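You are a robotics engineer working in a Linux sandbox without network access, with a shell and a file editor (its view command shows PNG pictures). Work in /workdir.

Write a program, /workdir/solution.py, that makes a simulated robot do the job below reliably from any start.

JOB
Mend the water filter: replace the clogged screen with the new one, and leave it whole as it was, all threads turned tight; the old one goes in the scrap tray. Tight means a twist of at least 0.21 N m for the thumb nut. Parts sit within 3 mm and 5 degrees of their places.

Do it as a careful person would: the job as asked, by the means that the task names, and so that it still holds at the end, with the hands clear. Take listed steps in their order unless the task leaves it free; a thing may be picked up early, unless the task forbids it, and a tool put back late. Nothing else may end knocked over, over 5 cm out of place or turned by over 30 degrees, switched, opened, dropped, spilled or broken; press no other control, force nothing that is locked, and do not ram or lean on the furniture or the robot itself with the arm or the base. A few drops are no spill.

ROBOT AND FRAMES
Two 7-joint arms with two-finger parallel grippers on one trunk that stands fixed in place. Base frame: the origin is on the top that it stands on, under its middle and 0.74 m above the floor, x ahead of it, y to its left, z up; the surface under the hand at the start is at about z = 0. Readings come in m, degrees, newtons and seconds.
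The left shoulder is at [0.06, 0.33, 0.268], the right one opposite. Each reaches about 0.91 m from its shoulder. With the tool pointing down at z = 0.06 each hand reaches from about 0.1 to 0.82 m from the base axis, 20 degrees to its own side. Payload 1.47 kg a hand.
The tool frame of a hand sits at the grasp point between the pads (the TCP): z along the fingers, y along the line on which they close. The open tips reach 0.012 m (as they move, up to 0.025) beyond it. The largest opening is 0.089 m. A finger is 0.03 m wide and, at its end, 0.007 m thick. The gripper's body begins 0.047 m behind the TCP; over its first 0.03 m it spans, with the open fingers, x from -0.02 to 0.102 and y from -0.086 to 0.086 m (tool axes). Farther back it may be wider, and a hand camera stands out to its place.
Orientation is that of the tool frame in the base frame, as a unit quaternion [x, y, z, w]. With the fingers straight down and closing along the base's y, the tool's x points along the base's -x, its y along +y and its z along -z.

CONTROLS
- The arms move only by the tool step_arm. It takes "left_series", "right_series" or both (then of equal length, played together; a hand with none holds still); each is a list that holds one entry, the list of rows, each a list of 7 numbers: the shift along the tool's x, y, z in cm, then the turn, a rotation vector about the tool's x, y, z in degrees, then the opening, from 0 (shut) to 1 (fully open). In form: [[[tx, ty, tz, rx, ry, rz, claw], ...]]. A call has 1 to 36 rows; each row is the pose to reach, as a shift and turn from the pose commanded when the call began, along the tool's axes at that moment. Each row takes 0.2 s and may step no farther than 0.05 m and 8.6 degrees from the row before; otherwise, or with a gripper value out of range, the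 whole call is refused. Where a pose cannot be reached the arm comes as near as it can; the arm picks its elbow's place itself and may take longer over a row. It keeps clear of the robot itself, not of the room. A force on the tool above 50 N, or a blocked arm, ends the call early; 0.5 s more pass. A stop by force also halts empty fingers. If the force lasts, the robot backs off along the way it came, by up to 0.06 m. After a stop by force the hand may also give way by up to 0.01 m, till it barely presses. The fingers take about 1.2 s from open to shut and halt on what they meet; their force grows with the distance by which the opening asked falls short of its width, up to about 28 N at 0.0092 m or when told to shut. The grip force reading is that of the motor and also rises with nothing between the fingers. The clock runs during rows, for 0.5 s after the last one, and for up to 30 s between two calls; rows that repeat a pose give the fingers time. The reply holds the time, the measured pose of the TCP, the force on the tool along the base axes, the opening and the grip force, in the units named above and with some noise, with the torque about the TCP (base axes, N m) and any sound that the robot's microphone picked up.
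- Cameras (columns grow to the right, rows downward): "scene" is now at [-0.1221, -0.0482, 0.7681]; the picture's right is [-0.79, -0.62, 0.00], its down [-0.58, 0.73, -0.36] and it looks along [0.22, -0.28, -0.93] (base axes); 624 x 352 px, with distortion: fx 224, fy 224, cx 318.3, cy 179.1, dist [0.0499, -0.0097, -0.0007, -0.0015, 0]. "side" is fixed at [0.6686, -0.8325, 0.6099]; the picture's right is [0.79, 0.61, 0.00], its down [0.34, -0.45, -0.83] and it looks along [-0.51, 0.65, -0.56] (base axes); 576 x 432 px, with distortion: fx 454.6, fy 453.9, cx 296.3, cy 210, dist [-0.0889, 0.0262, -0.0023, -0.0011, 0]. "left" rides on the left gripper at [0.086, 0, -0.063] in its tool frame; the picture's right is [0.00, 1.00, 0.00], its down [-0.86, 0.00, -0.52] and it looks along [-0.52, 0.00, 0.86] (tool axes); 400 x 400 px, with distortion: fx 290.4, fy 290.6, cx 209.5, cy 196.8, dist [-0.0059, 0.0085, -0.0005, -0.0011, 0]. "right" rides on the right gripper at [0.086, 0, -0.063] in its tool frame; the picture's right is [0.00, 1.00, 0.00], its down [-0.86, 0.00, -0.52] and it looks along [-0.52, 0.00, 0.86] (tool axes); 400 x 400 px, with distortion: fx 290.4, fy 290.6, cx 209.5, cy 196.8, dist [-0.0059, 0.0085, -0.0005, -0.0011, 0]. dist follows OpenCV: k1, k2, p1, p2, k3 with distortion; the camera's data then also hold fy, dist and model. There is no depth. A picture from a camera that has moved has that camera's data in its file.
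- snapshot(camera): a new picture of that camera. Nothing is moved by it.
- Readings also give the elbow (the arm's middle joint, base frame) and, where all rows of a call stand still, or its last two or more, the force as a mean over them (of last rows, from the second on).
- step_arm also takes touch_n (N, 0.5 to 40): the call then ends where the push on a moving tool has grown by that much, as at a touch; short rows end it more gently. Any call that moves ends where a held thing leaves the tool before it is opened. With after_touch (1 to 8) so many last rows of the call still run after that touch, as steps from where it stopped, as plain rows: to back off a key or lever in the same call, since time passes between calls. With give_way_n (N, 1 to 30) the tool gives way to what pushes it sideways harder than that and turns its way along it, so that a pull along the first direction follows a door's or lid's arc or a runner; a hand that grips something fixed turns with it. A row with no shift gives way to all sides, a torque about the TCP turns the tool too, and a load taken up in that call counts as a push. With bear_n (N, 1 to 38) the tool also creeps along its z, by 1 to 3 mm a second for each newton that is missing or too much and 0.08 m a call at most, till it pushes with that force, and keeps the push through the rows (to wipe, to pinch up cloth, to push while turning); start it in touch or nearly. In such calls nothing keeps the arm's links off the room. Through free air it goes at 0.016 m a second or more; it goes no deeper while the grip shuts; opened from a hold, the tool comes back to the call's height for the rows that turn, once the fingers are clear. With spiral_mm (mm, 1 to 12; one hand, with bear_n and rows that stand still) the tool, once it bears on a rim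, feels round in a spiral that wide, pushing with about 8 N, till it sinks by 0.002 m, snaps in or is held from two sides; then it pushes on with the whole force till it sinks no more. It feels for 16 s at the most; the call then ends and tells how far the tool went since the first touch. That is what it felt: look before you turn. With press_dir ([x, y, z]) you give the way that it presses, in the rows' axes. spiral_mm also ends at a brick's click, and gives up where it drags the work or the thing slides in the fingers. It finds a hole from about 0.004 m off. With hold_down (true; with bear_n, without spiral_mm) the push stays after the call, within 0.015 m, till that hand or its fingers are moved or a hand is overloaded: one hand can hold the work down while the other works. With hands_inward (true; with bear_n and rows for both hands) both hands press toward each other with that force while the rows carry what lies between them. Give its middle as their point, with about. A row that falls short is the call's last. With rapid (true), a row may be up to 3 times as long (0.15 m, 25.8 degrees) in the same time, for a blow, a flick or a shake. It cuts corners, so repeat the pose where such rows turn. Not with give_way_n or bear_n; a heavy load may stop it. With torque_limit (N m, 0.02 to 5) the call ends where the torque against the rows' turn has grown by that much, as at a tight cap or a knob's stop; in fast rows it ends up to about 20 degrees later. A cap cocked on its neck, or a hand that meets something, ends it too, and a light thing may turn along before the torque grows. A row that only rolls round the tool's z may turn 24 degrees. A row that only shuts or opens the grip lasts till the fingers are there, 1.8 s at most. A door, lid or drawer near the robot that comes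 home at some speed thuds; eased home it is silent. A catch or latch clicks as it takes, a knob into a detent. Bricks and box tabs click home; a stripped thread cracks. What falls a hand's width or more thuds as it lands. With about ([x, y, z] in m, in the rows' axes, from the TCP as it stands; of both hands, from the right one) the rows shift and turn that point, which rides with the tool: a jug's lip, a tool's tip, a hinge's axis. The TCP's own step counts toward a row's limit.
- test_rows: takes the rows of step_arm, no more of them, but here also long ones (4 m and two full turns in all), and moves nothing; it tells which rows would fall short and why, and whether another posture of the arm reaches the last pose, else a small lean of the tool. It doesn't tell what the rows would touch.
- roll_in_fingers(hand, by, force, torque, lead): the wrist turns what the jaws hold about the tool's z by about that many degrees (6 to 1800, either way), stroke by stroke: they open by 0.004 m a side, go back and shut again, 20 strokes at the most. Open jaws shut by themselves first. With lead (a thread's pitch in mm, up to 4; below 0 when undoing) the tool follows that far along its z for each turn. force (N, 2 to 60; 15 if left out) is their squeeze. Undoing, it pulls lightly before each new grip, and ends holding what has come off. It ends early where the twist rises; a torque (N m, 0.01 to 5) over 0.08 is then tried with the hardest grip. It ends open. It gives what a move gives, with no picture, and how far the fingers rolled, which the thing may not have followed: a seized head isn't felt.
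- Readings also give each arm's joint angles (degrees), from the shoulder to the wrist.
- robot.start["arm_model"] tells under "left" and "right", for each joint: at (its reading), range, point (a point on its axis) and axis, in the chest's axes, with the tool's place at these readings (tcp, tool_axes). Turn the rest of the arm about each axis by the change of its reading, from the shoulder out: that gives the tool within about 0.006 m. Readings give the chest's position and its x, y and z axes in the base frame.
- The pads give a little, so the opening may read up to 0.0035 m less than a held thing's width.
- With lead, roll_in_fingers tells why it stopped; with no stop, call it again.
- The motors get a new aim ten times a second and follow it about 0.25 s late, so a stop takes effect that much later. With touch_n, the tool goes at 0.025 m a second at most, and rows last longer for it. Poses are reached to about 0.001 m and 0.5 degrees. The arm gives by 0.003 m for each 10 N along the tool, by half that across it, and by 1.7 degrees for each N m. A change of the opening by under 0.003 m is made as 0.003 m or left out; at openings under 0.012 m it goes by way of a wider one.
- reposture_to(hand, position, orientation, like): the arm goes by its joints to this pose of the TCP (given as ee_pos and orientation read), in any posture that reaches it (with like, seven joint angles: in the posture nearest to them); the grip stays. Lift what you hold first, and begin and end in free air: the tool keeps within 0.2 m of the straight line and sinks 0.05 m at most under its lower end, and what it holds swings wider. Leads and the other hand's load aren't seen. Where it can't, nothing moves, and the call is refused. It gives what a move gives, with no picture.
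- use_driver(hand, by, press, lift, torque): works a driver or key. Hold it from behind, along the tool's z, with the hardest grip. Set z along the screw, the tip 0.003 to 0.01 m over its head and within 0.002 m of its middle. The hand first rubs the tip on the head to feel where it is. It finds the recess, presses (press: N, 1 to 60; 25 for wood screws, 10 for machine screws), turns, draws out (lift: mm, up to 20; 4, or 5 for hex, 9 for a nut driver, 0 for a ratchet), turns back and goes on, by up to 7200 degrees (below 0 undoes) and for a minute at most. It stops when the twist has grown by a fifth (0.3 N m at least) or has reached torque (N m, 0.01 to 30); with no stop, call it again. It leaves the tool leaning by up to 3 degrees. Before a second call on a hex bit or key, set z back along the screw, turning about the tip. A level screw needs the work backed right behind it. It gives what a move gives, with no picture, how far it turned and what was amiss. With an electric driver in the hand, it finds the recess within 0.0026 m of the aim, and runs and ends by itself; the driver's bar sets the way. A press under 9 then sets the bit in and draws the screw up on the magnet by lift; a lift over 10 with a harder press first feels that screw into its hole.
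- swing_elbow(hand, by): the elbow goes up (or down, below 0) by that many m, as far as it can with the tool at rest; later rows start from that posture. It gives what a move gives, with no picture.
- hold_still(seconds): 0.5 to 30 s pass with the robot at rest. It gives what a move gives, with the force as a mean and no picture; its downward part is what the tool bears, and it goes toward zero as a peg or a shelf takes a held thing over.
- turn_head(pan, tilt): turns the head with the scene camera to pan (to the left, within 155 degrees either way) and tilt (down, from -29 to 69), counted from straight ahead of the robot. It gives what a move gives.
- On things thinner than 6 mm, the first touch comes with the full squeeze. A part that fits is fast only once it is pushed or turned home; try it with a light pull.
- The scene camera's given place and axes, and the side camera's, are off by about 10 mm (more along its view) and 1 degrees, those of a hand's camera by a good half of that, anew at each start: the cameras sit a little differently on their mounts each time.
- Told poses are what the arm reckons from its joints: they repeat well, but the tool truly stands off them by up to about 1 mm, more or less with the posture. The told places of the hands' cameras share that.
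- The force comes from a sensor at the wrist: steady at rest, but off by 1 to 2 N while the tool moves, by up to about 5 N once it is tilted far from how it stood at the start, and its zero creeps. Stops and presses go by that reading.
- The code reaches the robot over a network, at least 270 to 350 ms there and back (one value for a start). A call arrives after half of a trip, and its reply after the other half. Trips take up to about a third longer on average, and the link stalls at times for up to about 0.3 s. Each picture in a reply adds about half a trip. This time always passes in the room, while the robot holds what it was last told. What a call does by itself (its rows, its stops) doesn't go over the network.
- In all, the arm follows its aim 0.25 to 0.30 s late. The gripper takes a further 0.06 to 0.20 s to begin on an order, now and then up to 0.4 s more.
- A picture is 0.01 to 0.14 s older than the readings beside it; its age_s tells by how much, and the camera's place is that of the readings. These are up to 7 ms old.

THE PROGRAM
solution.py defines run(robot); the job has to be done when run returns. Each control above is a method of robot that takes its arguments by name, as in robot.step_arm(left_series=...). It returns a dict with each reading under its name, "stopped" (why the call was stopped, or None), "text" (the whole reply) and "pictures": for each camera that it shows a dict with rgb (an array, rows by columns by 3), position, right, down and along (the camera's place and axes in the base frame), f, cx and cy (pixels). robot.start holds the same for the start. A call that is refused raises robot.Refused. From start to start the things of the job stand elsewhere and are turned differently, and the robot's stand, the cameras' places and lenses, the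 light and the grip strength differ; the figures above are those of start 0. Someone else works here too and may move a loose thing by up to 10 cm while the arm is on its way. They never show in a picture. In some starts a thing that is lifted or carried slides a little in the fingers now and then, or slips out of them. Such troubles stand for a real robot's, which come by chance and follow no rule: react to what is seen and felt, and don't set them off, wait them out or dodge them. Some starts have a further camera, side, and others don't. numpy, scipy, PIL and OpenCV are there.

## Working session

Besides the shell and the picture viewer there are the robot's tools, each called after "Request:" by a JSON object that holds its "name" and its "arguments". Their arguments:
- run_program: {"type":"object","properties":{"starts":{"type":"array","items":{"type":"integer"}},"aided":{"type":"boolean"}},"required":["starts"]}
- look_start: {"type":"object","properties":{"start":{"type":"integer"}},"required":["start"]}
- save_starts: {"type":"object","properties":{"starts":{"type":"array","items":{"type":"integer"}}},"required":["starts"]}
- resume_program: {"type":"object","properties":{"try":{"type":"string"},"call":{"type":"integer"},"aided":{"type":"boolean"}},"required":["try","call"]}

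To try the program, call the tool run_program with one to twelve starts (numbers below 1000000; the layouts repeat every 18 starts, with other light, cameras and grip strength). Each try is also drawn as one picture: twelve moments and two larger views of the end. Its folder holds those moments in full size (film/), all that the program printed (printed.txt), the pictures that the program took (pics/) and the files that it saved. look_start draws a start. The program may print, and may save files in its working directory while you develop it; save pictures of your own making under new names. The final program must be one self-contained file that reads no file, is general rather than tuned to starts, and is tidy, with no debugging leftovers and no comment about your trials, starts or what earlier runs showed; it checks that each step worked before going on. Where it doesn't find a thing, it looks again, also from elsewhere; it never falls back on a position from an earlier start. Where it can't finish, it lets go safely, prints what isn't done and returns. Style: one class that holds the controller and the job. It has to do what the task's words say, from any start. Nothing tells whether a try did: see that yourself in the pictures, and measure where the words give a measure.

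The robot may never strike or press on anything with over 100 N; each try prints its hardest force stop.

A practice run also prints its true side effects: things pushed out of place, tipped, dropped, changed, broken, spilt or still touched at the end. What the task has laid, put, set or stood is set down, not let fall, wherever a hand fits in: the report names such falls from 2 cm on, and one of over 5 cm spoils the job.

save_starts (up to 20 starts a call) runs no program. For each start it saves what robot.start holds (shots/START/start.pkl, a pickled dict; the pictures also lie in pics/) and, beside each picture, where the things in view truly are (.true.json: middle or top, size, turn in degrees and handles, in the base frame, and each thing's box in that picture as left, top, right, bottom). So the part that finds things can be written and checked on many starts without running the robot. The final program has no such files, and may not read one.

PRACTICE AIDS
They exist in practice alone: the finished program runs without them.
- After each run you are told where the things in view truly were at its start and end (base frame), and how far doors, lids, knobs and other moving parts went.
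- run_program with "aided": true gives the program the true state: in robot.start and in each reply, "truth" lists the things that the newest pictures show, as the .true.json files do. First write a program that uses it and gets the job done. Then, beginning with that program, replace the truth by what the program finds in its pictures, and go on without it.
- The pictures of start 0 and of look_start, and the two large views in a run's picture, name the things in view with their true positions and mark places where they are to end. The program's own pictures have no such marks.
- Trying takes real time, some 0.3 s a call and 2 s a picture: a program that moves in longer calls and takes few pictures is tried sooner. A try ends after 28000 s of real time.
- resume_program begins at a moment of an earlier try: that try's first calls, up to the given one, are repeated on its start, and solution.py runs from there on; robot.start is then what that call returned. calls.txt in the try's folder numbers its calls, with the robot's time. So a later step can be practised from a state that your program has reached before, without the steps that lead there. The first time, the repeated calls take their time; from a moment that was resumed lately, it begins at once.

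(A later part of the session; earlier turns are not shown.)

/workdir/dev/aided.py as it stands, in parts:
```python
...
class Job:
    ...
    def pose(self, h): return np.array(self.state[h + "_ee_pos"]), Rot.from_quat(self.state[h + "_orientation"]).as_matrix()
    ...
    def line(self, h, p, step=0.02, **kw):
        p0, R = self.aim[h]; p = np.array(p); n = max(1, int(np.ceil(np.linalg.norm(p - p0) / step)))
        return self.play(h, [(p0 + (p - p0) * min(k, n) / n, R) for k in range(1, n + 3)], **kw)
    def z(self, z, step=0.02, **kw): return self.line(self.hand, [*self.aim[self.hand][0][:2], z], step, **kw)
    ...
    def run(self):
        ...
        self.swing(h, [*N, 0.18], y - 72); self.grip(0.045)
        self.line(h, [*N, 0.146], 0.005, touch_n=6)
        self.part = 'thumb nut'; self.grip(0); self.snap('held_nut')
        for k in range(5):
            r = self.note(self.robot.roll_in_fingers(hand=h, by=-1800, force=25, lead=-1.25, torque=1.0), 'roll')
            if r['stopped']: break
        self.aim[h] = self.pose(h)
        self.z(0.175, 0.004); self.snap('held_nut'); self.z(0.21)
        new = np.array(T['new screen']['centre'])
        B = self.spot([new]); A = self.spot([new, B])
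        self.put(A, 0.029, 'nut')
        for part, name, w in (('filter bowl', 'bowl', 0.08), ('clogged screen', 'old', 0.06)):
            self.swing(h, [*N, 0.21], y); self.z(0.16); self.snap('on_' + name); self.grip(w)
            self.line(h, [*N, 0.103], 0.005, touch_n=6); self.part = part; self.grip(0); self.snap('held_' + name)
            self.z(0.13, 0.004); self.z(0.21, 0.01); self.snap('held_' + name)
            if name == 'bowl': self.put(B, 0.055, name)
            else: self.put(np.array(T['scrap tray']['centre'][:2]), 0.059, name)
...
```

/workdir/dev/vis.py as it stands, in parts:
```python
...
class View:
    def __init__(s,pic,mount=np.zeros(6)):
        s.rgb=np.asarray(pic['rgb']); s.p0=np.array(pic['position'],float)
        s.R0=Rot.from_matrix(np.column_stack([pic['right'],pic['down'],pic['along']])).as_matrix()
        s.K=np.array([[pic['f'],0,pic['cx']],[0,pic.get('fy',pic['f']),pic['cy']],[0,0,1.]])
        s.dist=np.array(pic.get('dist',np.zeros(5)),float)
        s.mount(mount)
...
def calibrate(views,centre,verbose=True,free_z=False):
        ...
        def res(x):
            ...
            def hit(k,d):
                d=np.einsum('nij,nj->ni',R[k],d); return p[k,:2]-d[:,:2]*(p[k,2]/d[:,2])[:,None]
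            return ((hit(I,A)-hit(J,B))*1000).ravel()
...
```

View /tmp/m.png

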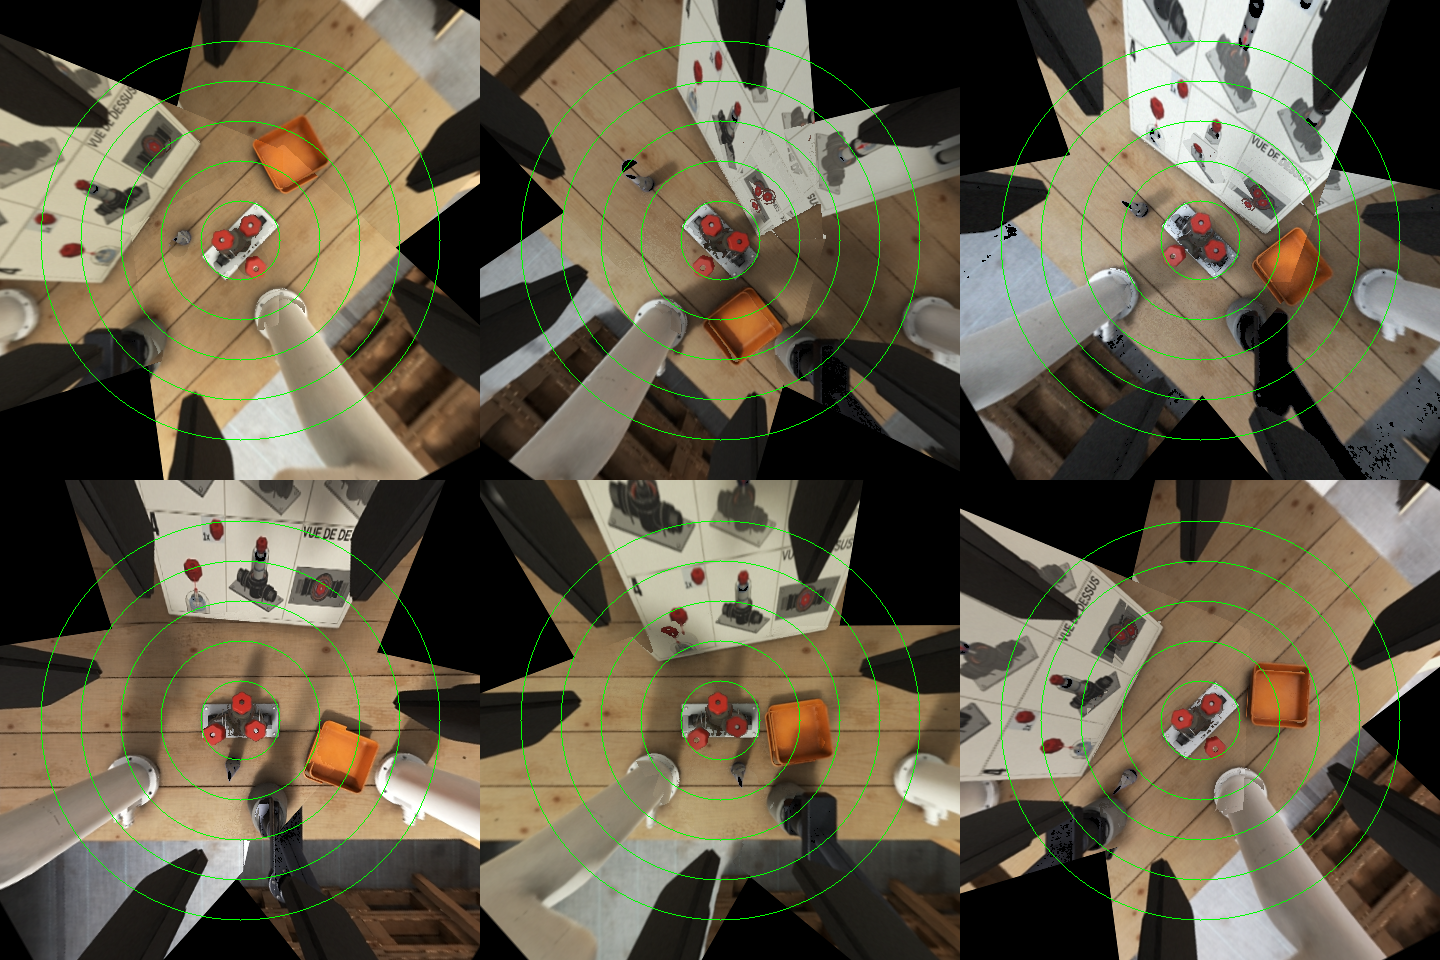

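View /tmp/m2.png

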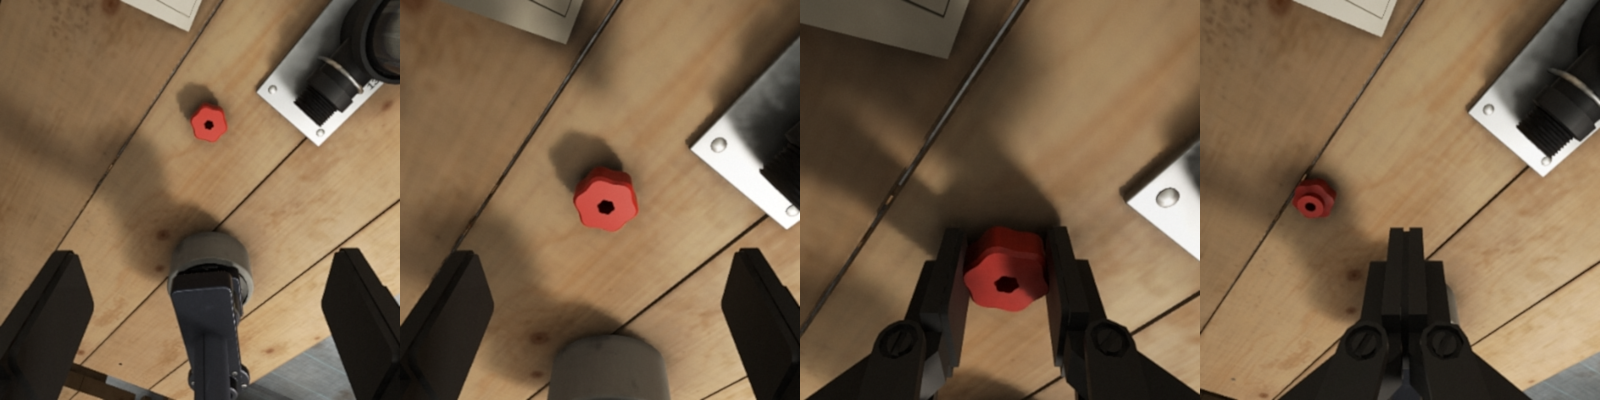

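```bash
cd /workdir; cat > dev/p1.py <<'E'
"""Replaces the screen of a water filter: nut off, bowl off, screens swapped, all back and tight.

Lengths are in metres and angles in degrees. A pose is a pair (position, rotation matrix).
A part's own frame lies at its middle, with z along its axis and pointing up when it is fitted.
"""
from types import SimpleNamespace

import cv2
import numpy as np
from scipy.optimize import least_squares
from scipy.spatial.transform import Rotation

SHOULDER = {"left": np.array([0.06, 0.33]), "right": np.array([0.06, -0.33])}
SIDE = {"left": 1, "right": -1}
OTHER = {"left": "right", "right": "left"}
WIDEST = 0.0889
UP = np.array([0.0, 0.0, 1.0])
LEVEL = np.eye(3)

SEAT_Z = 0.048
STUD_TOP_Z = 0.1345
TRAY_FLOOR_Z = 0.004
PLATE_HALF = np.array([0.094, 0.043])
LEAFLET_SIZE = np.array([0.42, 0.193, 0.265])
THREAD_PITCH_MM = 1.25
TIGHT_NM = 0.35

CARRY_Z = 0.21
SURVEY_Z = 0.33
REST_Z = 0.42


# ---------------------------------------------------------------- geometry

def wrap(degrees):
    return (degrees + 180) % 360 - 180


def unit(degrees):
    return np.array([np.cos(np.radians(degrees)), np.sin(np.radians(degrees))])


def heading(vector):
    return np.degrees(np.arctan2(vector[1], vector[0]))


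def at(place, z):
    return np.array([place[0], place[1], z])


def apart(a, b):
    """Distance between two places as seen from above."""
    return np.linalg.norm(np.asarray(a)[..., :2] - np.asarray(b)[..., :2], axis=-1)


def turn(axis, degrees):
    return Rotation.from_euler(axis, degrees, degrees=True).as_matrix()


def angle_between(first, second):
    return np.degrees(Rotation.from_matrix(first.T @ second).magnitude())


def lean_of(rotation):
    """How far a part's axis leans from straight up."""
    return np.degrees(np.arccos(np.clip(rotation[2, 2], -1, 1)))


def downward(yaw, pitch=0.0):
    """Tool pointing down with its camera toward yaw; a positive pitch raises the camera."""
    c, s = unit(yaw)
    return np.array([[c, s, 0], [s, -c, 0], [0, 0, -1.0]]) @ turn("y", pitch)


def yaw_of(tool):
    return heading([tool[0, 0] - tool[1, 1], tool[1, 0] + tool[0, 1]])


def bearing(hand, place):
    return heading(place[:2] - SHOULDER[hand])


def tip_reach(width):
    """How far the finger tips stand beyond the TCP: they swing on links as they open."""
    return np.sqrt(0.055 ** 2 - (width / 2 - 0.0095) ** 2) - 0.0303


def lattice(*axes):
    return np.stack(np.meshgrid(*axes, indexing="ij"), -1).reshape(-1, len(axes))


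def table_grid(centre, half, cell):
    steps = np.arange(-half, half, cell)
    x, y = np.meshgrid(centre[0] + steps, centre[1] + steps)
    return np.stack([x, y, np.zeros_like(x)], -1)


# ---------------------------------------------------------------- what the things look like

def turned(profile, section=None, sides=24):
    """Mesh of a profile of (radius, height[, share of section]) in mm, swept round z."""
    a = np.linspace(0, 2 * np.pi, sides, endpoint=False)
    bulge = section(a) if section else 0 * a
    rings = []
    for radius, z, *share in profile:
        r = radius * (1 + sum(share) * bulge) * (1 + (np.pi / sides) ** 2 / 2)
        rings.append(np.stack([r * np.cos(a), r * np.sin(a), z + 0 * a], -1))
    return np.array(rings) / 1000


def six_lobes(a):
    return 0.06 * np.cos(6 * a)


def rounded_square(a):
    return (np.cos(a) ** 14 + np.sin(a) ** 14) ** (-1 / 14) - 1


def shape(mesh, shades, tint, clear=False, **sizes):
    """A mesh whose strips have the given shades in the colour channel tint (weights of RGB)."""
    return SimpleNamespace(mesh=mesh, shades=np.array(shades, float), tint=tint, clear=clear, **sizes)


SCREEN_MESH = turned([(0, 31), (13.3, 31), (17.8, 31), (17.8, 25), (17.3, 2), (17.3, -2),
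                      (17.8, -25), (17.8, -31), (13.3, -31), (0, -31)])
SCREEN = dict(width=0.036, height=0.062, depth=0.024, fitted_z=0.079, rests=(0, 90), reversible=True)
SHAPES = {
    "new screen": shape(SCREEN_MESH, [1, 2, 2, 1, 2, 1, 2, 2, 1], (-0.8, 0, 1), **SCREEN),
    "old screen": shape(SCREEN_MESH, [2, 1, 1, 1, 1, 1, 1, 1, 2], (-0.6, -0.4, 0), **SCREEN),
    "bowl": shape(turned([(5, 35), (12.8, 35), (27.2, -27), (27.2, -35)]),
                  [2, 0, 1], (-0.6, -0.4, 0), clear=True, width=0.052, height=0.07, depth=0.02,
                  fitted_z=0.083, rests=(0, 91, 180), reversible=False),
    "nut": shape(turned([(0, 9.9), (4, 9.9), (14.8, 9.9, 1), (15.7, 8.7, 1), (15.7, -3.3, 1),
                         (10, -3.3), (10, -9.9), (4, -9.9), (0, -9.9)], six_lobes, 36),
                 [0, 1, 1, 1, 1, 1, 1, 0], (1, -2, 1), width=0.033, height=0.0198, depth=0.0185,
                 fitted_z=0.1279, rests=(0, 44, 90, 180), reversible=False),
    "tray": shape(turned([(0, 15), (65, 15, 1), (62, -15, 1)], rounded_square, 96),
                  [1, 1], (1, -0.8, -0.9), width=0.13, height=0.03),
}


# ---------------------------------------------------------------- pictures

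def view_of(picture):
    axes = np.column_stack([picture["right"], picture["down"], picture["along"]])
    told = np.array(picture["position"], float), Rotation.from_matrix(axes).as_matrix()
    lens = np.array([[picture["f"], 0, picture["cx"]],
                     [0, picture.get("fy", picture["f"]), picture["cy"]], [0, 0, 1.0]])
    rgb = np.asarray(picture["rgb"], np.float32)
    return SimpleNamespace(rgb=rgb, lens=lens, dist=np.array(picture.get("dist", np.zeros(5)), float),
                           told=told, p=told[0], R=told[1], tool=None, opening=WIDEST, fields={})


def remount(view, mount):
    """Corrects the camera's told pose by a shift and a rotation vector in its own axes."""
    p, R = view.told
    view.p, view.R = p + R @ mount[:3], R @ Rotation.from_rotvec(mount[3:]).as_matrix()


def project(view, points):
    local = (points - view.p) @ view.R
    depth = np.maximum(local[..., 2], 1e-3)
    x, y = np.clip(local[..., 0] / depth, -9, 9), np.clip(local[..., 1] / depth, -9, 9)
    k1, k2, p1, p2, k3 = view.dist
    r = np.minimum(x * x + y * y, 3.0)
    radial = 1 + r * (k1 + r * (k2 + r * k3))
    u = x * radial + 2 * p1 * x * y + p2 * (r + 2 * x * x)
    v = y * radial + 2 * p2 * x * y + p1 * (r + 2 * y * y)
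    return np.stack([view.lens[0, 0] * u + view.lens[0, 2], view.lens[1, 1] * v + view.lens[1, 2]], -1)


def on_level(view, pixels, z):
    """Where the sight lines through these pixels cross the height z."""
    flat = cv2.undistortPoints(np.asarray(pixels, float).reshape(-1, 1, 2), view.lens, view.dist)
    rays = np.column_stack([flat.reshape(-1, 2), np.ones(len(flat))]) @ view.R.T
    return view.p + rays * ((z - view.p[2]) / np.minimum(rays[:, 2], -1e-3))[:, None]


def pick_out(image, pixels):
    """Interpolated values of an image at pixels of any array shape; zero outside."""
    flat = pixels.reshape(-1, 2).astype(np.float32)
    padded = np.vstack([flat, np.zeros((512 - len(flat) % 512, 2), np.float32)]).reshape(-1, 512, 2)
    values = cv2.remap(image, padded, None, cv2.INTER_LINEAR).reshape(-1, *image.shape[2:])
    return values[:len(flat)].reshape(*pixels.shape[:-1], *image.shape[2:])


def unhidden(view):
    """1 where the picture shows the room and 0 where it shows the hand's own fingers."""
    mask = np.ones(view.rgb.shape[:2], np.float32)
    if view.tool is not None:
        p, R = view.tool
        inner, tip = view.opening / 2, tip_reach(view.opening)
        for side in (-1, 1):
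            for thick, front in ((0.012, tip), (0.03, tip - 0.04)):
                box = lattice([-0.016, 0.016], [side * inner, side * (inner + thick)], [front, -0.05])
                hull = cv2.convexHull(project(view, p + box @ R.T).astype(np.int32))
                cv2.fillConvexPoly(mask, hull, 0)
    return cv2.erode(mask, np.ones((11, 11)))


def edge_field(view, tint, blur):
    """Gradient of a colour channel, scaled so that any clear edge has a length near 1."""
    if (tint, blur) not in view.fields:
        channel = cv2.GaussianBlur(view.rgb @ np.float32(tint), (0, 0), blur)
        gradient = np.dstack([cv2.Scharr(channel, -1, 1, 0), cv2.Scharr(channel, -1, 0, 1)]) / 32
        around = np.sqrt(cv2.GaussianBlur((gradient ** 2).sum(2), (0, 0), 2 + 2 * blur))
        light = cv2.GaussianBlur(view.rgb.mean(2), (0, 0), 6)
        faint = (3 + 0.04 * light) / (0.5 + blur)
        view.fields[tint, blur] = gradient / (2 * around + faint)[..., None]
    return view.fields[tint, blur]


def outline(view, model, places, rotations):
    """Visible edges of a model in many poses: pose number, pixel, and normal times weight."""
    rings, sides, _ = model.mesh.shape
    world = model.mesh.reshape(-1, 3) @ rotations.transpose(0, 2, 1) + places[:, None]
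    corner = project(view, world).reshape(-1, rings, sides, 2)
    beside = np.roll(corner, -1, 2)
    first, second = beside[:, 1:] - corner[:, :-1], corner[:, 1:] - beside[:, :-1]
    area = first[..., 0] * second[..., 1] - first[..., 1] * second[..., 0]
    face = model.shades[:, None] * (np.sign(area) if model.clear else area > 0)
    across = np.diff(face, axis=1, prepend=0, append=0)
    along = np.roll(face, 1, 2) - face
    numbers, pixels, normals = [], [], []
    for step, start, end, shares in ((across, corner, beside, (0.5,)),
                                     (along, corner[:, :-1], corner[:, 1:], (0.17, 0.5, 0.83))):
        shown = np.nonzero(step)
        start, run = start[shown], end[shown] - start[shown]
        for share in shares:
            numbers.append(shown[0])
            pixels.append(start + share * run)
            normals.append(run[:, ::-1] * [-1, 1] * step[shown][:, None] / len(shares))
    return np.concatenate(numbers), np.concatenate(pixels), np.concatenate(normals)


def support(views, model, places, rotations, blur=1.0):
    """How well the pictures bear out each pose: near 0 for not at all, up to about 1."""
    total = np.zeros(len(places))
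    for view in views:
        number, pixels, normals = outline(view, model, places, rotations)
        found = (pick_out(edge_field(view, model.tint, blur), pixels) * normals).sum(1)
        weight = np.bincount(number, np.linalg.norm(normals, axis=1), len(places))
        total += np.bincount(number, found, len(places)) / np.maximum(weight, 1e-6)
    return total / len(views)


def climb(score, spread, rounds=16, crowd=48):
    """Maximises score(samples, progress) from zero with a small evolution strategy."""
    random = np.random.default_rng(0)
    spread = np.asarray(spread, float)
    free = spread > 0
    mean, covariance = np.zeros(free.sum()), np.eye(free.sum())
    weights = np.log(crowd // 4 + 0.5) - np.log(np.arange(1, crowd // 4 + 1))
    weights /= weights.sum()
    expand = np.diag(spread)[free]
    for step in range(rounds):
        steps = random.standard_normal((crowd // 2, len(mean))) @ np.linalg.cholesky(covariance).T
        steps = np.vstack([0 * mean, steps, -steps])
        best = steps[np.argsort(-score((mean + steps) @ expand, step / rounds))[:len(weights)]]
        mean = mean + weights @ best
        covariance = 0.35 * covariance + 0.65 * (best.T * weights) @ best
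    return mean @ expand


def refine(views, model, pose, shift, swing, axes=LEVEL, rounds=16):
    """Fits a pose to the pictures; shift and swing say how free it is along and about axes."""
    def moved(x):
        tilt = Rotation.from_rotvec(x[:, 3:6] @ axes.T, degrees=True).as_matrix()
        spin = Rotation.from_rotvec(x[:, 6:] * UP, degrees=True).as_matrix()
        return pose[0] + x[:, :3] @ axes.T, tilt @ pose[1] @ spin

    def score(x, progress):
        return support(views, model, *moved(x), 2.0 if progress < 0.3 else 1.0)

    is_round = np.ptp(np.linalg.norm(model.mesh[..., :2], axis=2), axis=1).max() < 1e-6
    places, rotations = moved(climb(score, [*shift, *swing, 0 if is_round else 15], rounds)[None])
    return SimpleNamespace(p=places[0], R=rotations[0], score=support(views, model, places, rotations)[0])


def sweep(view, field, model, pose, radius):
    """Slides one attitude of a model over the picture, within radius of pose, to its best place."""
    _, pixels, normals = outline(view, model, pose[0][None], pose[1][None])
    origin = np.floor(pixels.min(0)).astype(int)
    cells = np.rint(pixels - origin).astype(int)
    size = cells.max(0) + 1
    if size.max() > max(field.shape):
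        return 0.0, pose
    stamp = np.zeros((size[1], size[0], 2), np.float32)
    np.add.at(stamp, (cells[:, 1], cells[:, 0]), normals / np.linalg.norm(normals, axis=1).sum())
    reach = int(radius * view.lens[0, 0] / np.linalg.norm(pose[0] - view.p)) + 2
    move = np.float32([[1, 0, reach - origin[0]], [0, 1, reach - origin[1]]])
    window = cv2.warpAffine(field, move, (int(size[0]) + 2 * reach, int(size[1]) + 2 * reach))
    _, score, _, best = cv2.minMaxLoc(cv2.matchTemplate(window, stamp, cv2.TM_CCORR))
    return score, (on_level(view, project(view, pose[0]) + best - reach, pose[0][2])[0], pose[1])


def chroma(view):
    red, green, blue = np.log(cv2.GaussianBlur(view.rgb, (0, 0), 1.5) + 5).transpose(2, 0, 1)
    return np.dstack([red - green, green - blue])


def bare_table(view, centre):
    """1 where a pixel has the colour of the wooden top round centre."""
    colours = chroma(view)
    near = pick_out(colours, project(view, table_grid(centre, 0.2, 0.008))).reshape(-1, 2)
    warm = near[(near[:, 0] > 0.1) & (near[:, 0] < 0.5) & (near.sum(1) > 0.33) & (near.sum(1) < 1.1)]
    wood = np.median(warm, 0) if len(warm) > 20 else np.array([0.26, 0.36])
    depth = colours @ wood / (wood @ wood)
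    hue = np.abs(colours @ np.array([-wood[1], wood[0]])) / np.linalg.norm(wood)
    return ((depth > 0.68) & (depth < 1.6) & (hue < 0.1)).astype(np.float32)


def peak_of(match):
    """Sub-pixel place of a distinct correlation peak, or None."""
    _, top, _, (x, y) = cv2.minMaxLoc(match)
    if top < 0.7 or min(x, y) == 0 or max(x, y) == len(match) - 1:
        return None
    q = match[y - 1:y + 2, x - 1:x + 2].astype(float)
    slope = np.array([q[1, 2] - q[1, 0], q[2, 1] - q[0, 1]]) / 2
    mixed = (q[2, 2] + q[0, 0] - q[0, 2] - q[2, 0]) / 4
    curve = np.array([[q[1, 2] + q[1, 0] - 2 * q[1, 1], mixed], [mixed, q[2, 1] + q[0, 1] - 2 * q[1, 1]]])
    if np.linalg.eigvalsh(curve)[1] > -0.02:
        return None
    return np.array([x, y]) - np.linalg.solve(curve, slope)


def grain_matches(views, centre, reach):
    """Spots of the table's grain seen in two views: their numbers and the two sight lines."""
    cell, half = 0.001, 13
    grid = table_grid(centre, 0.28, cell)
    border = half + reach
    maps = []
    for view in views:
        pixels = project(view, grid)
        grain = pick_out(np.log(view.rgb.mean(2) + 4), pixels)
        grain = cv2.GaussianBlur(grain, (0, 0), 0.9) - cv2.GaussianBlur(grain, (0, 0), 4)
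        usable = pick_out(bare_table(view, centre), pixels) > 0.5
        usable &= np.linalg.norm(grid - view.p, axis=2) < 1.7 * view.p[2]
        usable = cv2.morphologyEx(usable.astype(np.uint8), cv2.MORPH_CLOSE, np.ones((7, 7)))
        usable = cv2.erode(usable, np.ones((35, 35)))[border:-border, border:-border]
        maps.append((np.tanh(grain / 0.05), np.pad(usable, border)))
    matches = []
    for i, (grain, usable) in enumerate(maps):
        corners = cv2.goodFeaturesToTrack(grain, 70, 0.02, 14, mask=usable, blockSize=15)
        for x, y in [] if corners is None else corners.reshape(-1, 2).astype(int):
            patch = grain[y - half:y + half + 1, x - half:x + half + 1]
            for j, (other, usable_there) in enumerate(maps):
                if j == i or not usable_there[y, x]:
                    continue
                window = other[y - border:y + border + 1, x - border:x + border + 1]
                peak = peak_of(cv2.matchTemplate(window, patch, cv2.TM_CCOEFF_NORMED))
                if peak is not None:
                    there = grid[y, x] + at((peak - reach) * cell, 0)
                    matches.append((i, j, (grid[y, x] - views[i].p) @ views[i].R,
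                                    (there - views[j].p) @ views[j].R))
    return matches


def calibrate(views, centre):
    """The hand camera's mounting error that makes all views agree on the table, or None."""
    places, rotations = (np.array(column) for column in zip(*[view.told for view in views]))

    def disagreement(mount, first, second, first_rays, second_rays):
        p, R = places + rotations @ mount[:3], rotations @ Rotation.from_rotvec(mount[3:]).as_matrix()
        hits = []
        for number, rays in ((first, first_rays), (second, second_rays)):
            rays = np.einsum("nij,nj->ni", R[number], rays)
            hits.append(p[number, :2] - rays[:, :2] * (p[number, 2] / rays[:, 2])[:, None])
        return 1000 * (hits[0] - hits[1]).ravel()

    mount = np.zeros(6)
    for reach, scales in ((30, (5, 1)), (4, (0.4,)), (3, (0.4,))):
        for view in views:
            remount(view, mount)
        matches = grain_matches(views, centre, reach)
        if len(matches) < 60:
            return None
        for scale in scales:
            mount = least_squares(disagreement, mount, loss="cauchy", f_scale=scale, x_scale=0.01,
                                  args=[np.array(column) for column in zip(*matches)]).x
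    return mount
E
cat > dev/data.py <<'E'
import glob,pickle,os,time
from p1 import *
NAME={'nut':'thumb nut','bowl':'filter bowl','old screen':'clogged screen','new screen':'new screen','tray':'scrap tray'}
SHORT={'nut':'nut','bowl':'bowl','old':'old screen','new':'new screen'}
def load(f,m=None,cam=None):
    d=pickle.load(open(f,'rb')); h=d['hand']; v=view_of(d['pictures'][cam or h]); v.d=d; v.f=f
    if not cam:
        v.tool=(np.array(d[h+'_ee_pos']),Rotation.from_quat(d[h+'_orientation']).as_matrix()); v.opening=d[h+'_gripper_width']
    if m is not None: remount(v,m)
    return v
def mount(r):
    if not os.path.exists(f'dev/m_{os.path.basename(r)}.npy'):
        vs=[load(f) for f in sorted(glob.glob(r+'/*_cal.pkl'))]
        np.save(f'dev/m_{os.path.basename(r)}.npy',calibrate(vs,vs[0].d['T']['thumb nut']['centre']))
    return np.load(f'dev/m_{os.path.basename(r)}.npy')
def views(r,pat): m=mount(r); return [load(f,m) for f in sorted(glob.glob(f'{r}/*_{pat}.pkl'))]
RUNS=sorted(glob.glob('runs/00[678]_*'))
def draw(v,model,p,R,size=300,zoom=None):
    _,px,n=outline(v,model,p[None],R[None]); c=(px.min(0)+px.max(0))/2; z=zoom or size/(np.ptp(px,axis=0).max()*1.25)
    M=np.float32([[z,0,size/2-z*c[0]],[0,z,size/2-z*c[1]]])
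    im=cv2.warpAffine((255*(v.rgb/255)**0.7).astype(np.uint8)[:,:,::-1],M,(size,size),flags=cv2.INTER_CUBIC)
    for a,b in zip(px*z+M[:,2],n):
        cv2.line(im,tuple(np.rint(a).astype(int).tolist()),tuple(np.rint(a+3*b/(np.linalg.norm(b)+1e-9)).astype(int).tolist()),(0,255,0),1)
    return im
def sheet(ims,cols,f='/tmp/m.png'):
    ims=ims+[0*ims[0]]*(-len(ims)%cols); cv2.imwrite(f,np.vstack([np.hstack(ims[i:i+cols]) for i in range(0,len(ims),cols)]))
E
cat > /tmp/t.py <<'E'
import sys; sys.path.insert(0,'dev')
from data import *
np.set_printoptions(precision=2,suppress=True,linewidth=200)
for r in RUNS:
    t=time.time(); m=mount(r); t1=time.time(); vs=views(r,'cal'); N=np.array(vs[0].d['T']['thumb nut']['centre'])
    f=refine([vs[3],vs[5],vs[6]],SHAPES['nut'],(N+[0.001,-0.001,0],LEVEL),[0.002]*3,[0]*3)
    s=[refine([v],SHAPES['nut'],(f.p,f.R),[0.001,0.001,0],[0]*3).p[:2]-f.p[:2] for v in (vs[3],vs[5],vs[6])]
    print(r[5:],m[:3]*1000,np.degrees(m[3:]),(f.p-N)*1000,'%.2f'%f.score,np.ravel(s)*1000)
print(t1-t,time.time()-t1)
ims=[]
r='runs/008_start34'
for k,n in SHORT.items():
    for pat,i in (('see_'+k,-1),('held_'+k,-2),('on_'+k,0)):
        v=views(r,pat)[i]; c=np.array(v.d['T'][NAME[n]]['centre'])
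        f=refine([v],SHAPES[n],(c,LEVEL),[0.001,0.001,0],[0]*3); ims.append(draw(v,SHAPES[n],f.p,f.R)); print(pat,(f.p-c)*1000,'%.2f'%f.score)
sheet(ims,6)
E
python3 /tmp/t.py
```

```text
006_start0 [-0.14 -2.99  9.09] [-0.26  0.12  0.14] [ 0.06 -0.45 -0.22] 0.47 [ 0.21 -0.07 -0.02  0.06 -0.2  -0.08]
006_start6 [ -3.83  -4.31 -10.21] [-0.48 -0.26  0.34] [-0.14 -0.29 -0.8 ] 0.52 [ 0.32  0.18 -0.23 -0.04  0.07  0.04]
007_start1 [4.79 2.06 2.83] [-0.41 -0.09 -0.23] [ 0.21  0.08 -0.88] 0.49 [ 0.11  0.09 -0.05 -0.12 -0.06  0.01]
007_start10 [ 6.53 -0.46  9.63] [ 0.55 -0.22  0.64] [-0.6   0.29 -0.5 ] 0.46 [ 0.37 -0.24 -0.07  0.04 -0.18  0.28]
007_start11 [ 1.73 -0.45  2.38] [ 0.02 -0.1   0.06] [ 0.56 -0.03 -0.62] 0.50 [-0.17 -0.08  0.09  0.08  0.05 -0.05]
007_start12 [-5.    3.21 -7.12] [ 0.05  0.24 -0.31] [-0.35  0.97 -1.06] 0.50 [-0.09 -0.06 -0.02 -0.15 -0.05 -0.12]
007_start13 [3.97 2.64 1.96] [-0.01 -0.03  0.53] [ 1.02 -0.14 -0.68] 0.48 [-0.18 -0.14  0.11 -0.02  0.06  0.16]
007_start2 [ 3.58  2.67 -4.46] [-0.24 -0.1   0.22] [ 0.79 -0.53 -1.5 ] 0.49 [ 0.1   0.01  0.09  0.06 -0.12 -0.09]
007_start4 [-1.74  3.12 -1.04] [ 0.01 -0.21  0.04] [-0.2   0.14 -0.23] 0.49 [ 0.05 -0.07  0.06  0.24 -0.03 -0.22]
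007_start5 [-6.   -1.22  3.38] [-0.33  0.46 -0.4 ] [-0.93  0.   -0.33] 0.49 [ 0.12  0.18 -0.05 -0.28 -0.04  0.19]
007_start7 [ 3.35 -5.77 -7.89] [0.01 0.01 0.56] [ 0.4  -0.33 -1.01] 0.50 [-0.04 -0.1   0.1   0.04  0.1   0.03]
007_start9 [ 2.16 -1.92 -3.83] [0.2  0.43 0.02] [ 0.2   0.83 -0.94] 0.50 [-0.06 -0.04  0.08  0.13 -0.07 -0.08]
008_start114 [1.95 4.39 8.6 ] [-0.91  0.09  0.15] [-0.39 -0.07 -0.78] 0.49 [ 0.37 -0.09 -0.04  0.01 -0.15  0.14]
008_start20 [4.77 0.73 3.61] [-0.04 -0.02 -0.28] [-0.11 -0.15 -0.45] 0.51 [ 0.11 -0.01 -0.01 -0.05 -0.06  0.09]
008_start21 [ 4.44 -5.72  2.71] [-0.22  0.07  0.17] [-0.19 -0.12 -0.88] 0.50 [ 0.05 -0.    0.03 -0.03 -0.09  0.07]
008_start225 [3.04 4.85 2.02] [-0.21 -0.63  0.72] [ 0.67  0.27 -0.89] 0.49 [ 0.02  0.11  0.01 -0.33 -0.17  0.28]
008_start26 [-6.46  0.61  9.98] [-0.01 -0.2  -0.48] [-0.12 -0.38 -0.83] 0.47 [ 0.24 -0.08 -0.09 -0.12 -0.1   0.2 ]
008_start32 [  1.86   1.43 -10.76] [-0.34  0.32  0.15] [ 0.26  0.01 -0.58] 0.52 [-0.19  0.08  0.41  0.06 -0.15  0.12]
008_start33 [-7.54  0.73  1.05] [0.21 0.27 0.38] [ 0.03  0.42 -0.67] 0.52 [ 0.02  0.02  0.   -0.01  0.03 -0.07]
008_start336 [-1.26 -0.69 -9.63] [0.26 0.3  0.31] [ 0.55  0.3  -0.86] 0.53 [ 0.13 -0.2  -0.04  0.09  0.    0.  ]
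008_start34 [-1.38  4.21  4.87] [-0.17  0.54 -0.65] [-0.18 -0.08 -0.89] 0.48 [ 0.25 -0.16 -0.01 -0.05 -0.19  0.2 ]
008_start35 [ 0.32  0.79 -2.44] [0.04 0.02 0.02] [ 0.17  0.2  -0.8 ] 0.51 [ 0.02  0.18  0.05 -0.18 -0.01 -0.07]
008_start442 [5.01 1.67 5.06] [-0.28  0.29 -0.52] [-0.07  0.37 -0.22] 0.48 [-0.09  0.14  0.16 -0.05 -0.1  -0.13]
008_start559 [ -6.48   1.58 -12.03] [0.3  0.6  0.12] [-0.72 -0.66 -0.43] 0.51 [ 0.19 -0.15  0.04 -0.09 -0.33  0.15]
1.3103320598602295 0.17401361465454102
see_nut [ 0.2  -0.41  0.  ] 0.43
held_nut [ 0.6  -0.65  0.  ] 0.37
on_nut [-1.35  0.2   0.  ] 0.48
see_bowl [-0.79  0.69  0.  ] 0.35
held_bowl [ 0.24 -0.84  0.  ] 0.47
on_bowl [-0.23  0.58  0.  ] 0.20
see_old [-0.39 -0.63  0.  ] 0.39
held_old [-0.02 -1.15  0.  ] 0.33
on_old [-0.17 -0.56  0.  ] 0.26
see_new [-0.51 -0.43  0.  ] 0.50
held_new [ 0.39 -0.67  0.  ] 0.44
on_new [ 0.11 -0.61  0.  ] 0.44
```

View /tmp/m.png

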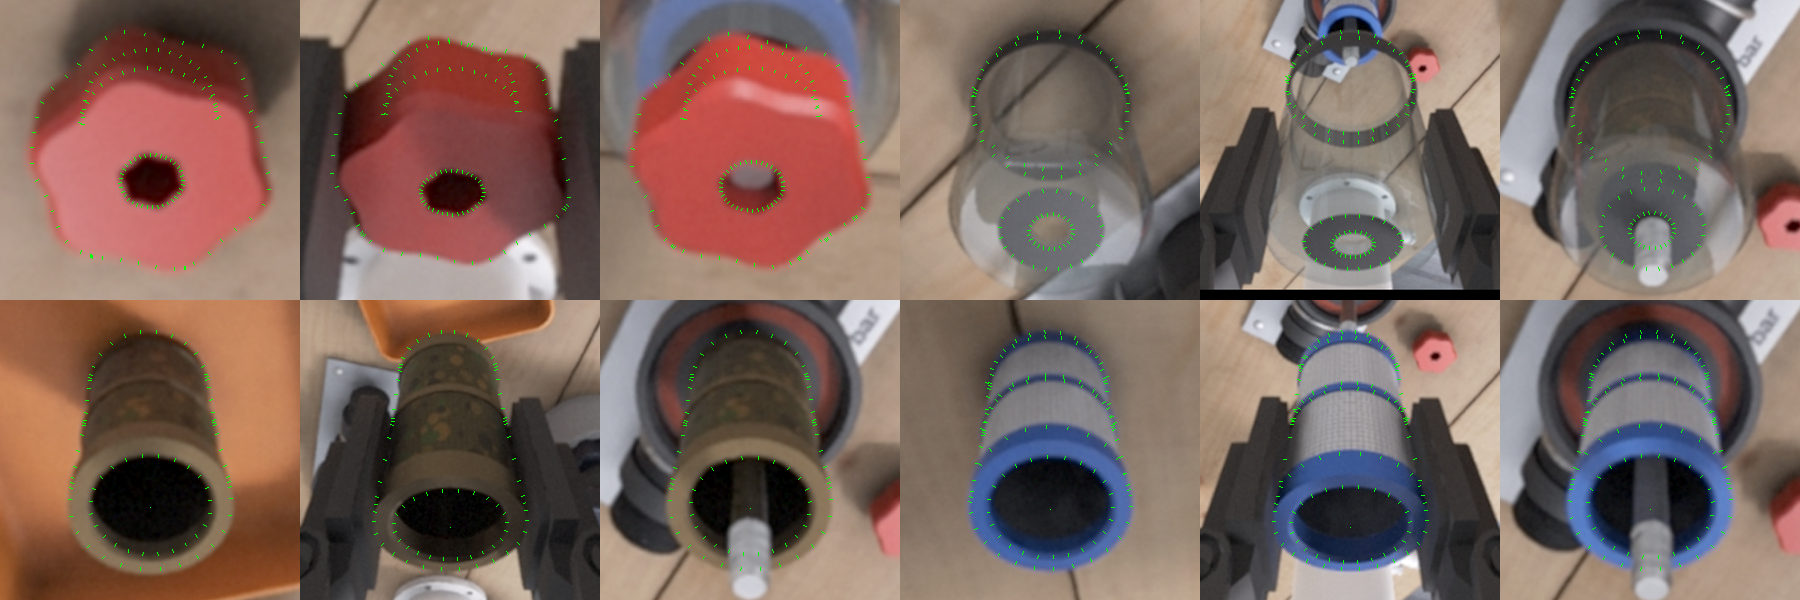

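```bash
cd /workdir; python3 - <<'E'
s=open('dev/p1.py').read()
s=s.replace('''def shape(mesh, shades, tint, clear=False, **sizes):
    """A mesh whose strips have the given shades in the colour channel tint (weights of RGB)."""
    return SimpleNamespace(mesh=mesh, shades=np.array(shades, float), tint=tint, clear=clear, **sizes)
''','''def shape(mesh, shades, tint, clear=False, bored=False, **sizes):
    """A mesh whose strips have the given shades in the colour channel tint (weights of RGB).

    A clear thing shows its strips from both sides. Of a bored one, the first and the last strip
    line the bore and show only together with the end face, which comes two strips farther in.
    """
    return SimpleNamespace(mesh=mesh, shades=np.array(shades, float), tint=tint, clear=clear,
                           bored=bored, **sizes)
''')
s=s.replace('''    across = np.diff(face''','''    if model.bored:
        face[:, [0, -1]] *= area[:, [2, -3]] > 0
    across = np.diff(face''')
open('dev/p1.py','w').write(s)
E
cat > /tmp/t.py <<'E'
import sys; sys.path.insert(0,'dev')
from data import *
np.set_printoptions(precision=2,suppress=True,linewidth=200)
def scr(q):
    ri,ro,rm,zc,zi,zb,zt=q
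    half=[(ri,zi),(ri,zt),(0,zt),(ri,zt),(ro,zt),(ro,zc),(rm,zb)]
    return turned(half+[(r,-z) for r,z in half[::-1]])
mk={'new':(lambda q:shape(scr(q),[1,0,1,2,2,1,2,1,2,2,1,0,1],(-0.8,0,1),bored=True),[13.3,17.8,17.3,25,25,2,31]),
'old':(lambda q:shape(scr(q),[-1,0,1.5,.5,.5,1,1,1,.5,.5,1.5,0,-1],(-0.6,-0.4,0),bored=True),[13.3,17.8,17.3,25,25,2,31]),
'bowl':(lambda q:shape(turned([(q[0],q[2]),(q[1],q[2]),(q[3],q[4]),(q[6],q[5])]),[2,0,1],(-0.6,-0.4,0),clear=True),[5,12.8,35,27.2,-27,-35,27.2]),
'nut':(lambda q:shape(turned([(0,q[1]),(q[0],q[1],1),(q[2],q[1],q[6]),(q[3],q[4],q[6]),(q[3],q[5],q[6]),(10,-9.9),(4,-9.9),(0,-9.9)],six_lobes,36),[0,1,1,1,1,1,0],(1,-2,1)),[4,9.9,14.8,15.7,8.7,-3.3,1])}
Z={'new':(0.031,0.079),'old':(0.035,0.079),'bowl':(0.035,None),'nut':(0.0099,0.1279)}
for k,(f,q) in mk.items():
    q=np.array(q,float); D=[]
    for r in RUNS[::2]:
        for pat,z in (('see_'+k,Z[k][0]),('on_'+k,Z[k][1]),('held_'+k,0)):
            if z is None: continue
            for v in views(r,pat)[:3]:
                t=v.d['T'][NAME[SHORT[k]]]; c=np.array(t['centre'])
                if z and abs(c[2]-z)>0.001: continue
                D.append([v,SimpleNamespace(p=at(c,z or c[2]),R=LEVEL),z==0])
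    for it in range(4):
        m=f(q)
        for d in D: d[1]=refine([d[0]],m,(d[1].p,d[1].R),[0.0005,0.0005,0.0005*d[2]],[0]*3,rounds=10)
        def S(q): m=f(q); return np.mean([support([d[0]],m,d[1].p[None],d[1].R[None])[0] for d in D])
        for i in range(len(q)):
            ds=np.array([-0.5,-0.2,-0.1,0,0.1,0.2,0.5]); q[i]+=ds[np.argmax([S(q+np.eye(len(q))[i]*x) for x in ds])]
        print(k,q,'%.3f'%S(q))
E
python3 /tmp/t.py
```

```text
new [13.8 17.8 17.3 24.5 24.8  2.  31.1] 0.369
new [13.8 17.8 17.4 24.  24.9  2.  31.2] 0.376
new [13.9 17.8 17.5 23.9 24.8  2.  31.2] 0.378
new [13.9 17.8 17.6 23.9 24.8  2.  31.2] 0.379
old [13.5 17.8 16.8 24.9 25.2  1.5 31.1] 0.235
old [13.5 17.8 16.9 24.7 25.4  1.  31.1] 0.239
old [13.5 17.8 17.  24.6 25.5  0.5 31.1] 0.241
old [13.5 17.8 17.  24.6 25.5  0.5 31.1] 0.241
bowl [  4.9  12.9  35.   26.7 -26.5 -35.5  27. ] 0.411
bowl [  4.9  13.   35.   26.2 -26.  -36.   27.1] 0.440
bowl [  4.9  13.   35.   26.2 -25.5 -36.2  27.1] 0.454
bowl [  4.9  13.   35.   26.3 -25.  -36.2  27.1] 0.460
nut [ 4.2  9.9 14.8 15.7  8.7 -3.3  1. ] 0.589
nut [ 4.2  9.9 14.8 15.7  8.7 -3.3  1. ] 0.592
nut [ 4.2  9.9 14.8 15.7  8.7 -3.3  1. ] 0.591
nut [ 4.2  9.9 14.8 15.7  8.7 -3.3  1. ] 0.592
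```

```bash
cd /workdir; python3 - <<'E'
s=open('/tmp/t.py').read()
s=s.replace("Z={","mk={'bowl':(lambda q:shape(turned([(q[0],q[2]),(q[1],q[2]),(q[0],q[2]),(q[3],q[4]),(q[6],q[4]),(q[6],q[5]),(q[7],q[5]),(q[3],q[4])]),[2,2,0,1,1,1,1],(-0.6,-0.4,0)),[4.9,13,35,25,-26,-35,27.3,25])}\nZ={")
exec(s)
E
```

```text
bowl [  4.9  12.9  35.   25.2 -26.2 -34.5  27.5  25.5] 0.370
bowl [  4.9  12.9  35.   25.4 -26.1 -34.   27.5  26. ] 0.378
bowl [  4.9  12.9  35.   25.3 -26.2 -34.1  27.5  26.2] 0.380
bowl [  4.9  12.9  35.   25.3 -26.2 -34.2  27.5  26.2] 0.380
```

```bash
cd /workdir; python3 - <<'E'
import re
s=open('dev/p1.py').read()
a=s.index('SCREEN_MESH ='); b=s.index('# ---------------------------------------------------------------- pictures')
s=s[:a]+'''SCREEN_END = [(13.7, 25), (13.7, 31), (0, 31), (13.7, 31), (17.8, 31), (17.8, 24), (17.4, 2)]
SCREEN = dict(mesh=turned(SCREEN_END + [(r, -z) for r, z in SCREEN_END[::-1]]), bored=True,
              width=0.036, height=0.062, depth=0.024, fitted_z=0.079, rests=(0, 90))
SHAPES = {
    "new screen": shape(shades=[1, 0, 1, 2, 2, 1, 2, 1, 2, 2, 1, 0, 1], tint=BLUE, **SCREEN),
    "old screen": shape(shades=[-2, 0, 3, 1, 1, 2, 2, 2, 1, 1, 3, 0, -2], tint=DARK, **SCREEN),
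    "bowl": shape(turned([(4.9, 35), (13, 35), (26.3, -25), (27.1, -36)]), [2, 0, 1], DARK, clear=True,
                  width=0.052, height=0.07, depth=0.02, fitted_z=0.083, rests=(0, 91, 180)),
    "nut": shape(turned([(0, 9.9), (4.2, 9.9, 1), (14.8, 9.9, 1), (15.7, 8.7, 1), (15.7, -3.3, 1),
                         (10, -9.9), (4, -9.9), (0, -9.9)], six_lobes, 36), [0, 1, 1, 1, 1, 1, 0], RED,
                 width=0.033, height=0.0198, depth=0.0185, fitted_z=0.1279, rests=(0, 44, 90, 180)),
    "tray": shape(turned([(0, 15), (65, 15, 1), (62, -15, 1)], rounded_square, 96), [1, 1], ORANGE,
                  width=0.13, height=0.03),
}


'''+s[b:]
s=s.replace('''# ---------------------------------------------------------------- what the things look like
''','''# ---------------------------------------------------------------- what the things look like

RED, BLUE, DARK, ORANGE = (1, -2, 1), (-0.8, 0, 1), (-0.6, -0.4, 0), (1, -0.8, -0.9)

''')
open('dev/p1.py','w').write(s)
E
cat > /tmp/t.py <<'E'
import sys; sys.path.insert(0,'dev')
from data import *
np.set_printoptions(precision=2,suppress=True,linewidth=200)
q=[4.9,12.9,35,25.3,-26.2,-34.2,27.5,26.2]
B2=shape(turned([(q[0],q[2]),(q[1],q[2]),(q[0],q[2]),(q[3],q[4]),(q[6],q[4]),(q[6],q[5]),(q[7],q[5]),(q[3],q[4])]),[2,2,0,1,1,1,1],DARK)
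from collections import defaultdict
E=defaultdict(list); rng=np.random.default_rng(1)
for r in RUNS:
    vs=views(r,'cal'); N=np.array(vs[0].d['T']['thumb nut']['centre'])
    off=refine([vs[3],vs[5],vs[6]],SHAPES['nut'],(N,LEVEL),[0.002]*3,[0]*3).p-N; off[2]=0
    for k,n,m in [(k,n,SHAPES[n]) for k,n in SHORT.items()]+[('bowl','bowl',B2)]:
        for pat in ('see_','held_'):
            for v in views(r,pat+k)[-3:]:
                t=v.d['T'][NAME[n]]; c=np.array(t['centre'])+off; p,R=v.tool
                if t['tilt']>0: continue
                if pat=='see_': f=refine([v],m,(c+rng.normal(size=3)*[0.001,0.001,0],LEVEL),[0.0015,0.0015,0],[0]*3)
                else: f=refine([v],m,(c+R@(rng.normal(size=3)*[0.001,0,0.001]),LEVEL),[0.0015,0.0005,0.0015],[0,2,0],R,22)
                E[pat+k+str(m is B2)].append([*(R.T@(f.p-c)*1000),np.degrees(R[:,0]@f.R[:,2]),f.score])
for k,e in E.items(): e=np.array(e); print(k,len(e),'mean',e.mean(0),'sd',e.std(0),'max',np.abs(e-e.mean(0)).max(0),'minscore %.2f'%e[:,4].min())
E
python3 /tmp/t.py
```

```text
see_nutFalse 47 mean [ 0.01  0.05 -0.   -0.03  0.68] sd [0.46 0.51 0.   0.19 0.03] max [1.27 1.43 0.01 0.38 0.06] minscore 0.62
held_nutFalse 57 mean [-1.7  -0.03  1.61  0.48  0.51] sd [0.85 0.47 0.73 0.95 0.06] max [1.92 1.19 1.85 2.65 0.18] minscore 0.33
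see_bowlFalse 51 mean [-0.29  0.05  0.   -0.    0.48] sd [0.49 0.53 0.   0.19 0.08] max [1.58 1.25 0.01 0.63 0.26] minscore 0.22
held_bowlFalse 66 mean [-0.93  0.04  0.32 -0.02  0.49] sd [0.83 0.49 1.02 0.79 0.13] max [4.71 1.28 4.01 3.5  0.37] minscore 0.12
see_oldFalse 22 mean [ 0.25  0.15 -0.   -0.05  0.29] sd [0.52 0.58 0.   0.18 0.03] max [1.16 1.37 0.01 0.39 0.09] minscore 0.23
held_oldFalse 66 mean [0.12 0.19 0.13 0.37 0.3 ] sd [0.56 0.43 0.72 0.5  0.02] max [1.43 1.28 2.84 2.18 0.08] minscore 0.22
see_newFalse 25 mean [-0.01  0.17 -0.   -0.07  0.44] sd [0.49 0.48 0.   0.18 0.02] max [1.26 0.99 0.01 0.41 0.04] minscore 0.40
held_newFalse 65 mean [-0.04 -0.05 -0.02  0.33  0.37] sd [0.58 0.45 0.52 0.22 0.02] max [1.46 1.1  1.3  0.53 0.1 ] minscore 0.27
see_bowlTrue 51 mean [-0.13  0.03  0.   -0.    0.4 ] sd [0.47 0.53 0.   0.19 0.07] max [1.62 1.26 0.01 0.63 0.21] minscore 0.19
held_bowlTrue 66 mean [-0.34  0.04  0.09  0.09  0.4 ] sd [0.79 0.5  0.9  0.84 0.11] max [4.66 1.54 3.71 4.09 0.3 ] minscore 0.11
```

```bash
cd /workdir; python3 - <<'E'
s=open('dev/p1.py').read()
s=s.replace('''shape(turned([(4.9, 35), (13, 35), (26.3, -25), (27.1, -36)]), [2, 0, 1], DARK, clear=True,
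''','''shape(turned([(4.9, 35), (12.9, 35), (4.9, 35), (25.3, -26.2), (27.5, -26.2), (27.5, -34.3),
                          (26.2, -34.3), (25.3, -26.2)]), [2, 2, 0, 1, 1, 1, 1], DARK,
''')
s=s.replace("clear=False, ","").replace("clear=clear,\n                           ","").replace("(np.sign(area) if model.clear else area > 0)","(area > 0)")
s=s.replace('''A clear thing shows its strips from both sides. Of a bored one, the first and the last strip
    line the bore and show only together with the end face, which comes two strips farther in.''','''Of a bored thing, the first and the last strip line the bore and show only together with the
    end face, which comes two strips farther in.''')
open('dev/p1.py','w').write(s)
E
cat > /tmp/t.py <<'E'
import sys; sys.path.insert(0,'dev')
from data import *
ims=[]
for pat,n,cnt in (('held_bowl','bowl',6),('see_bowl','bowl',3),('held_nut','nut',3)):
    L=[]; m=SHAPES[n]
    for r in RUNS:
        for v in views(r,pat)[-3:]:
            t=v.d['T'][NAME[n]]; c=np.array(t['centre'])
            f=refine([v],m,(c,LEVEL),[0.0005,0.0005,0],[0]*3,rounds=8); L.append((f.score,v.f,draw(v,m,f.p,f.R)))
    L.sort(key=lambda x:x[0]); print([('%.2f'%a,b[5:]) for a,b,c in L[:cnt]]); ims+=[x[2] for x in L[:cnt]]
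sheet(ims,6)
E
python3 /tmp/t.py
```

```text
[('0.05', '007_start10/037_held_bowl.pkl'), ('0.07', '008_start442/037_held_bowl.pkl'), ('0.11', '007_start13/036_held_bowl.pkl'), ('0.11', '008_start225/037_held_bowl.pkl'), ('0.12', '008_start442/036_held_bowl.pkl'), ('0.14', '008_start225/036_held_bowl.pkl')]
[('0.19', '008_start26/034_see_bowl.pkl'), ('0.22', '007_start12/019_see_bowl.pkl'), ('0.23', '008_start21/034_see_bowl.pkl')]
[('0.30', '008_start21/045_held_nut.pkl'), ('0.35', '007_start12/043_held_nut.pkl'), ('0.35', '008_start26/044_held_nut.pkl')]
```

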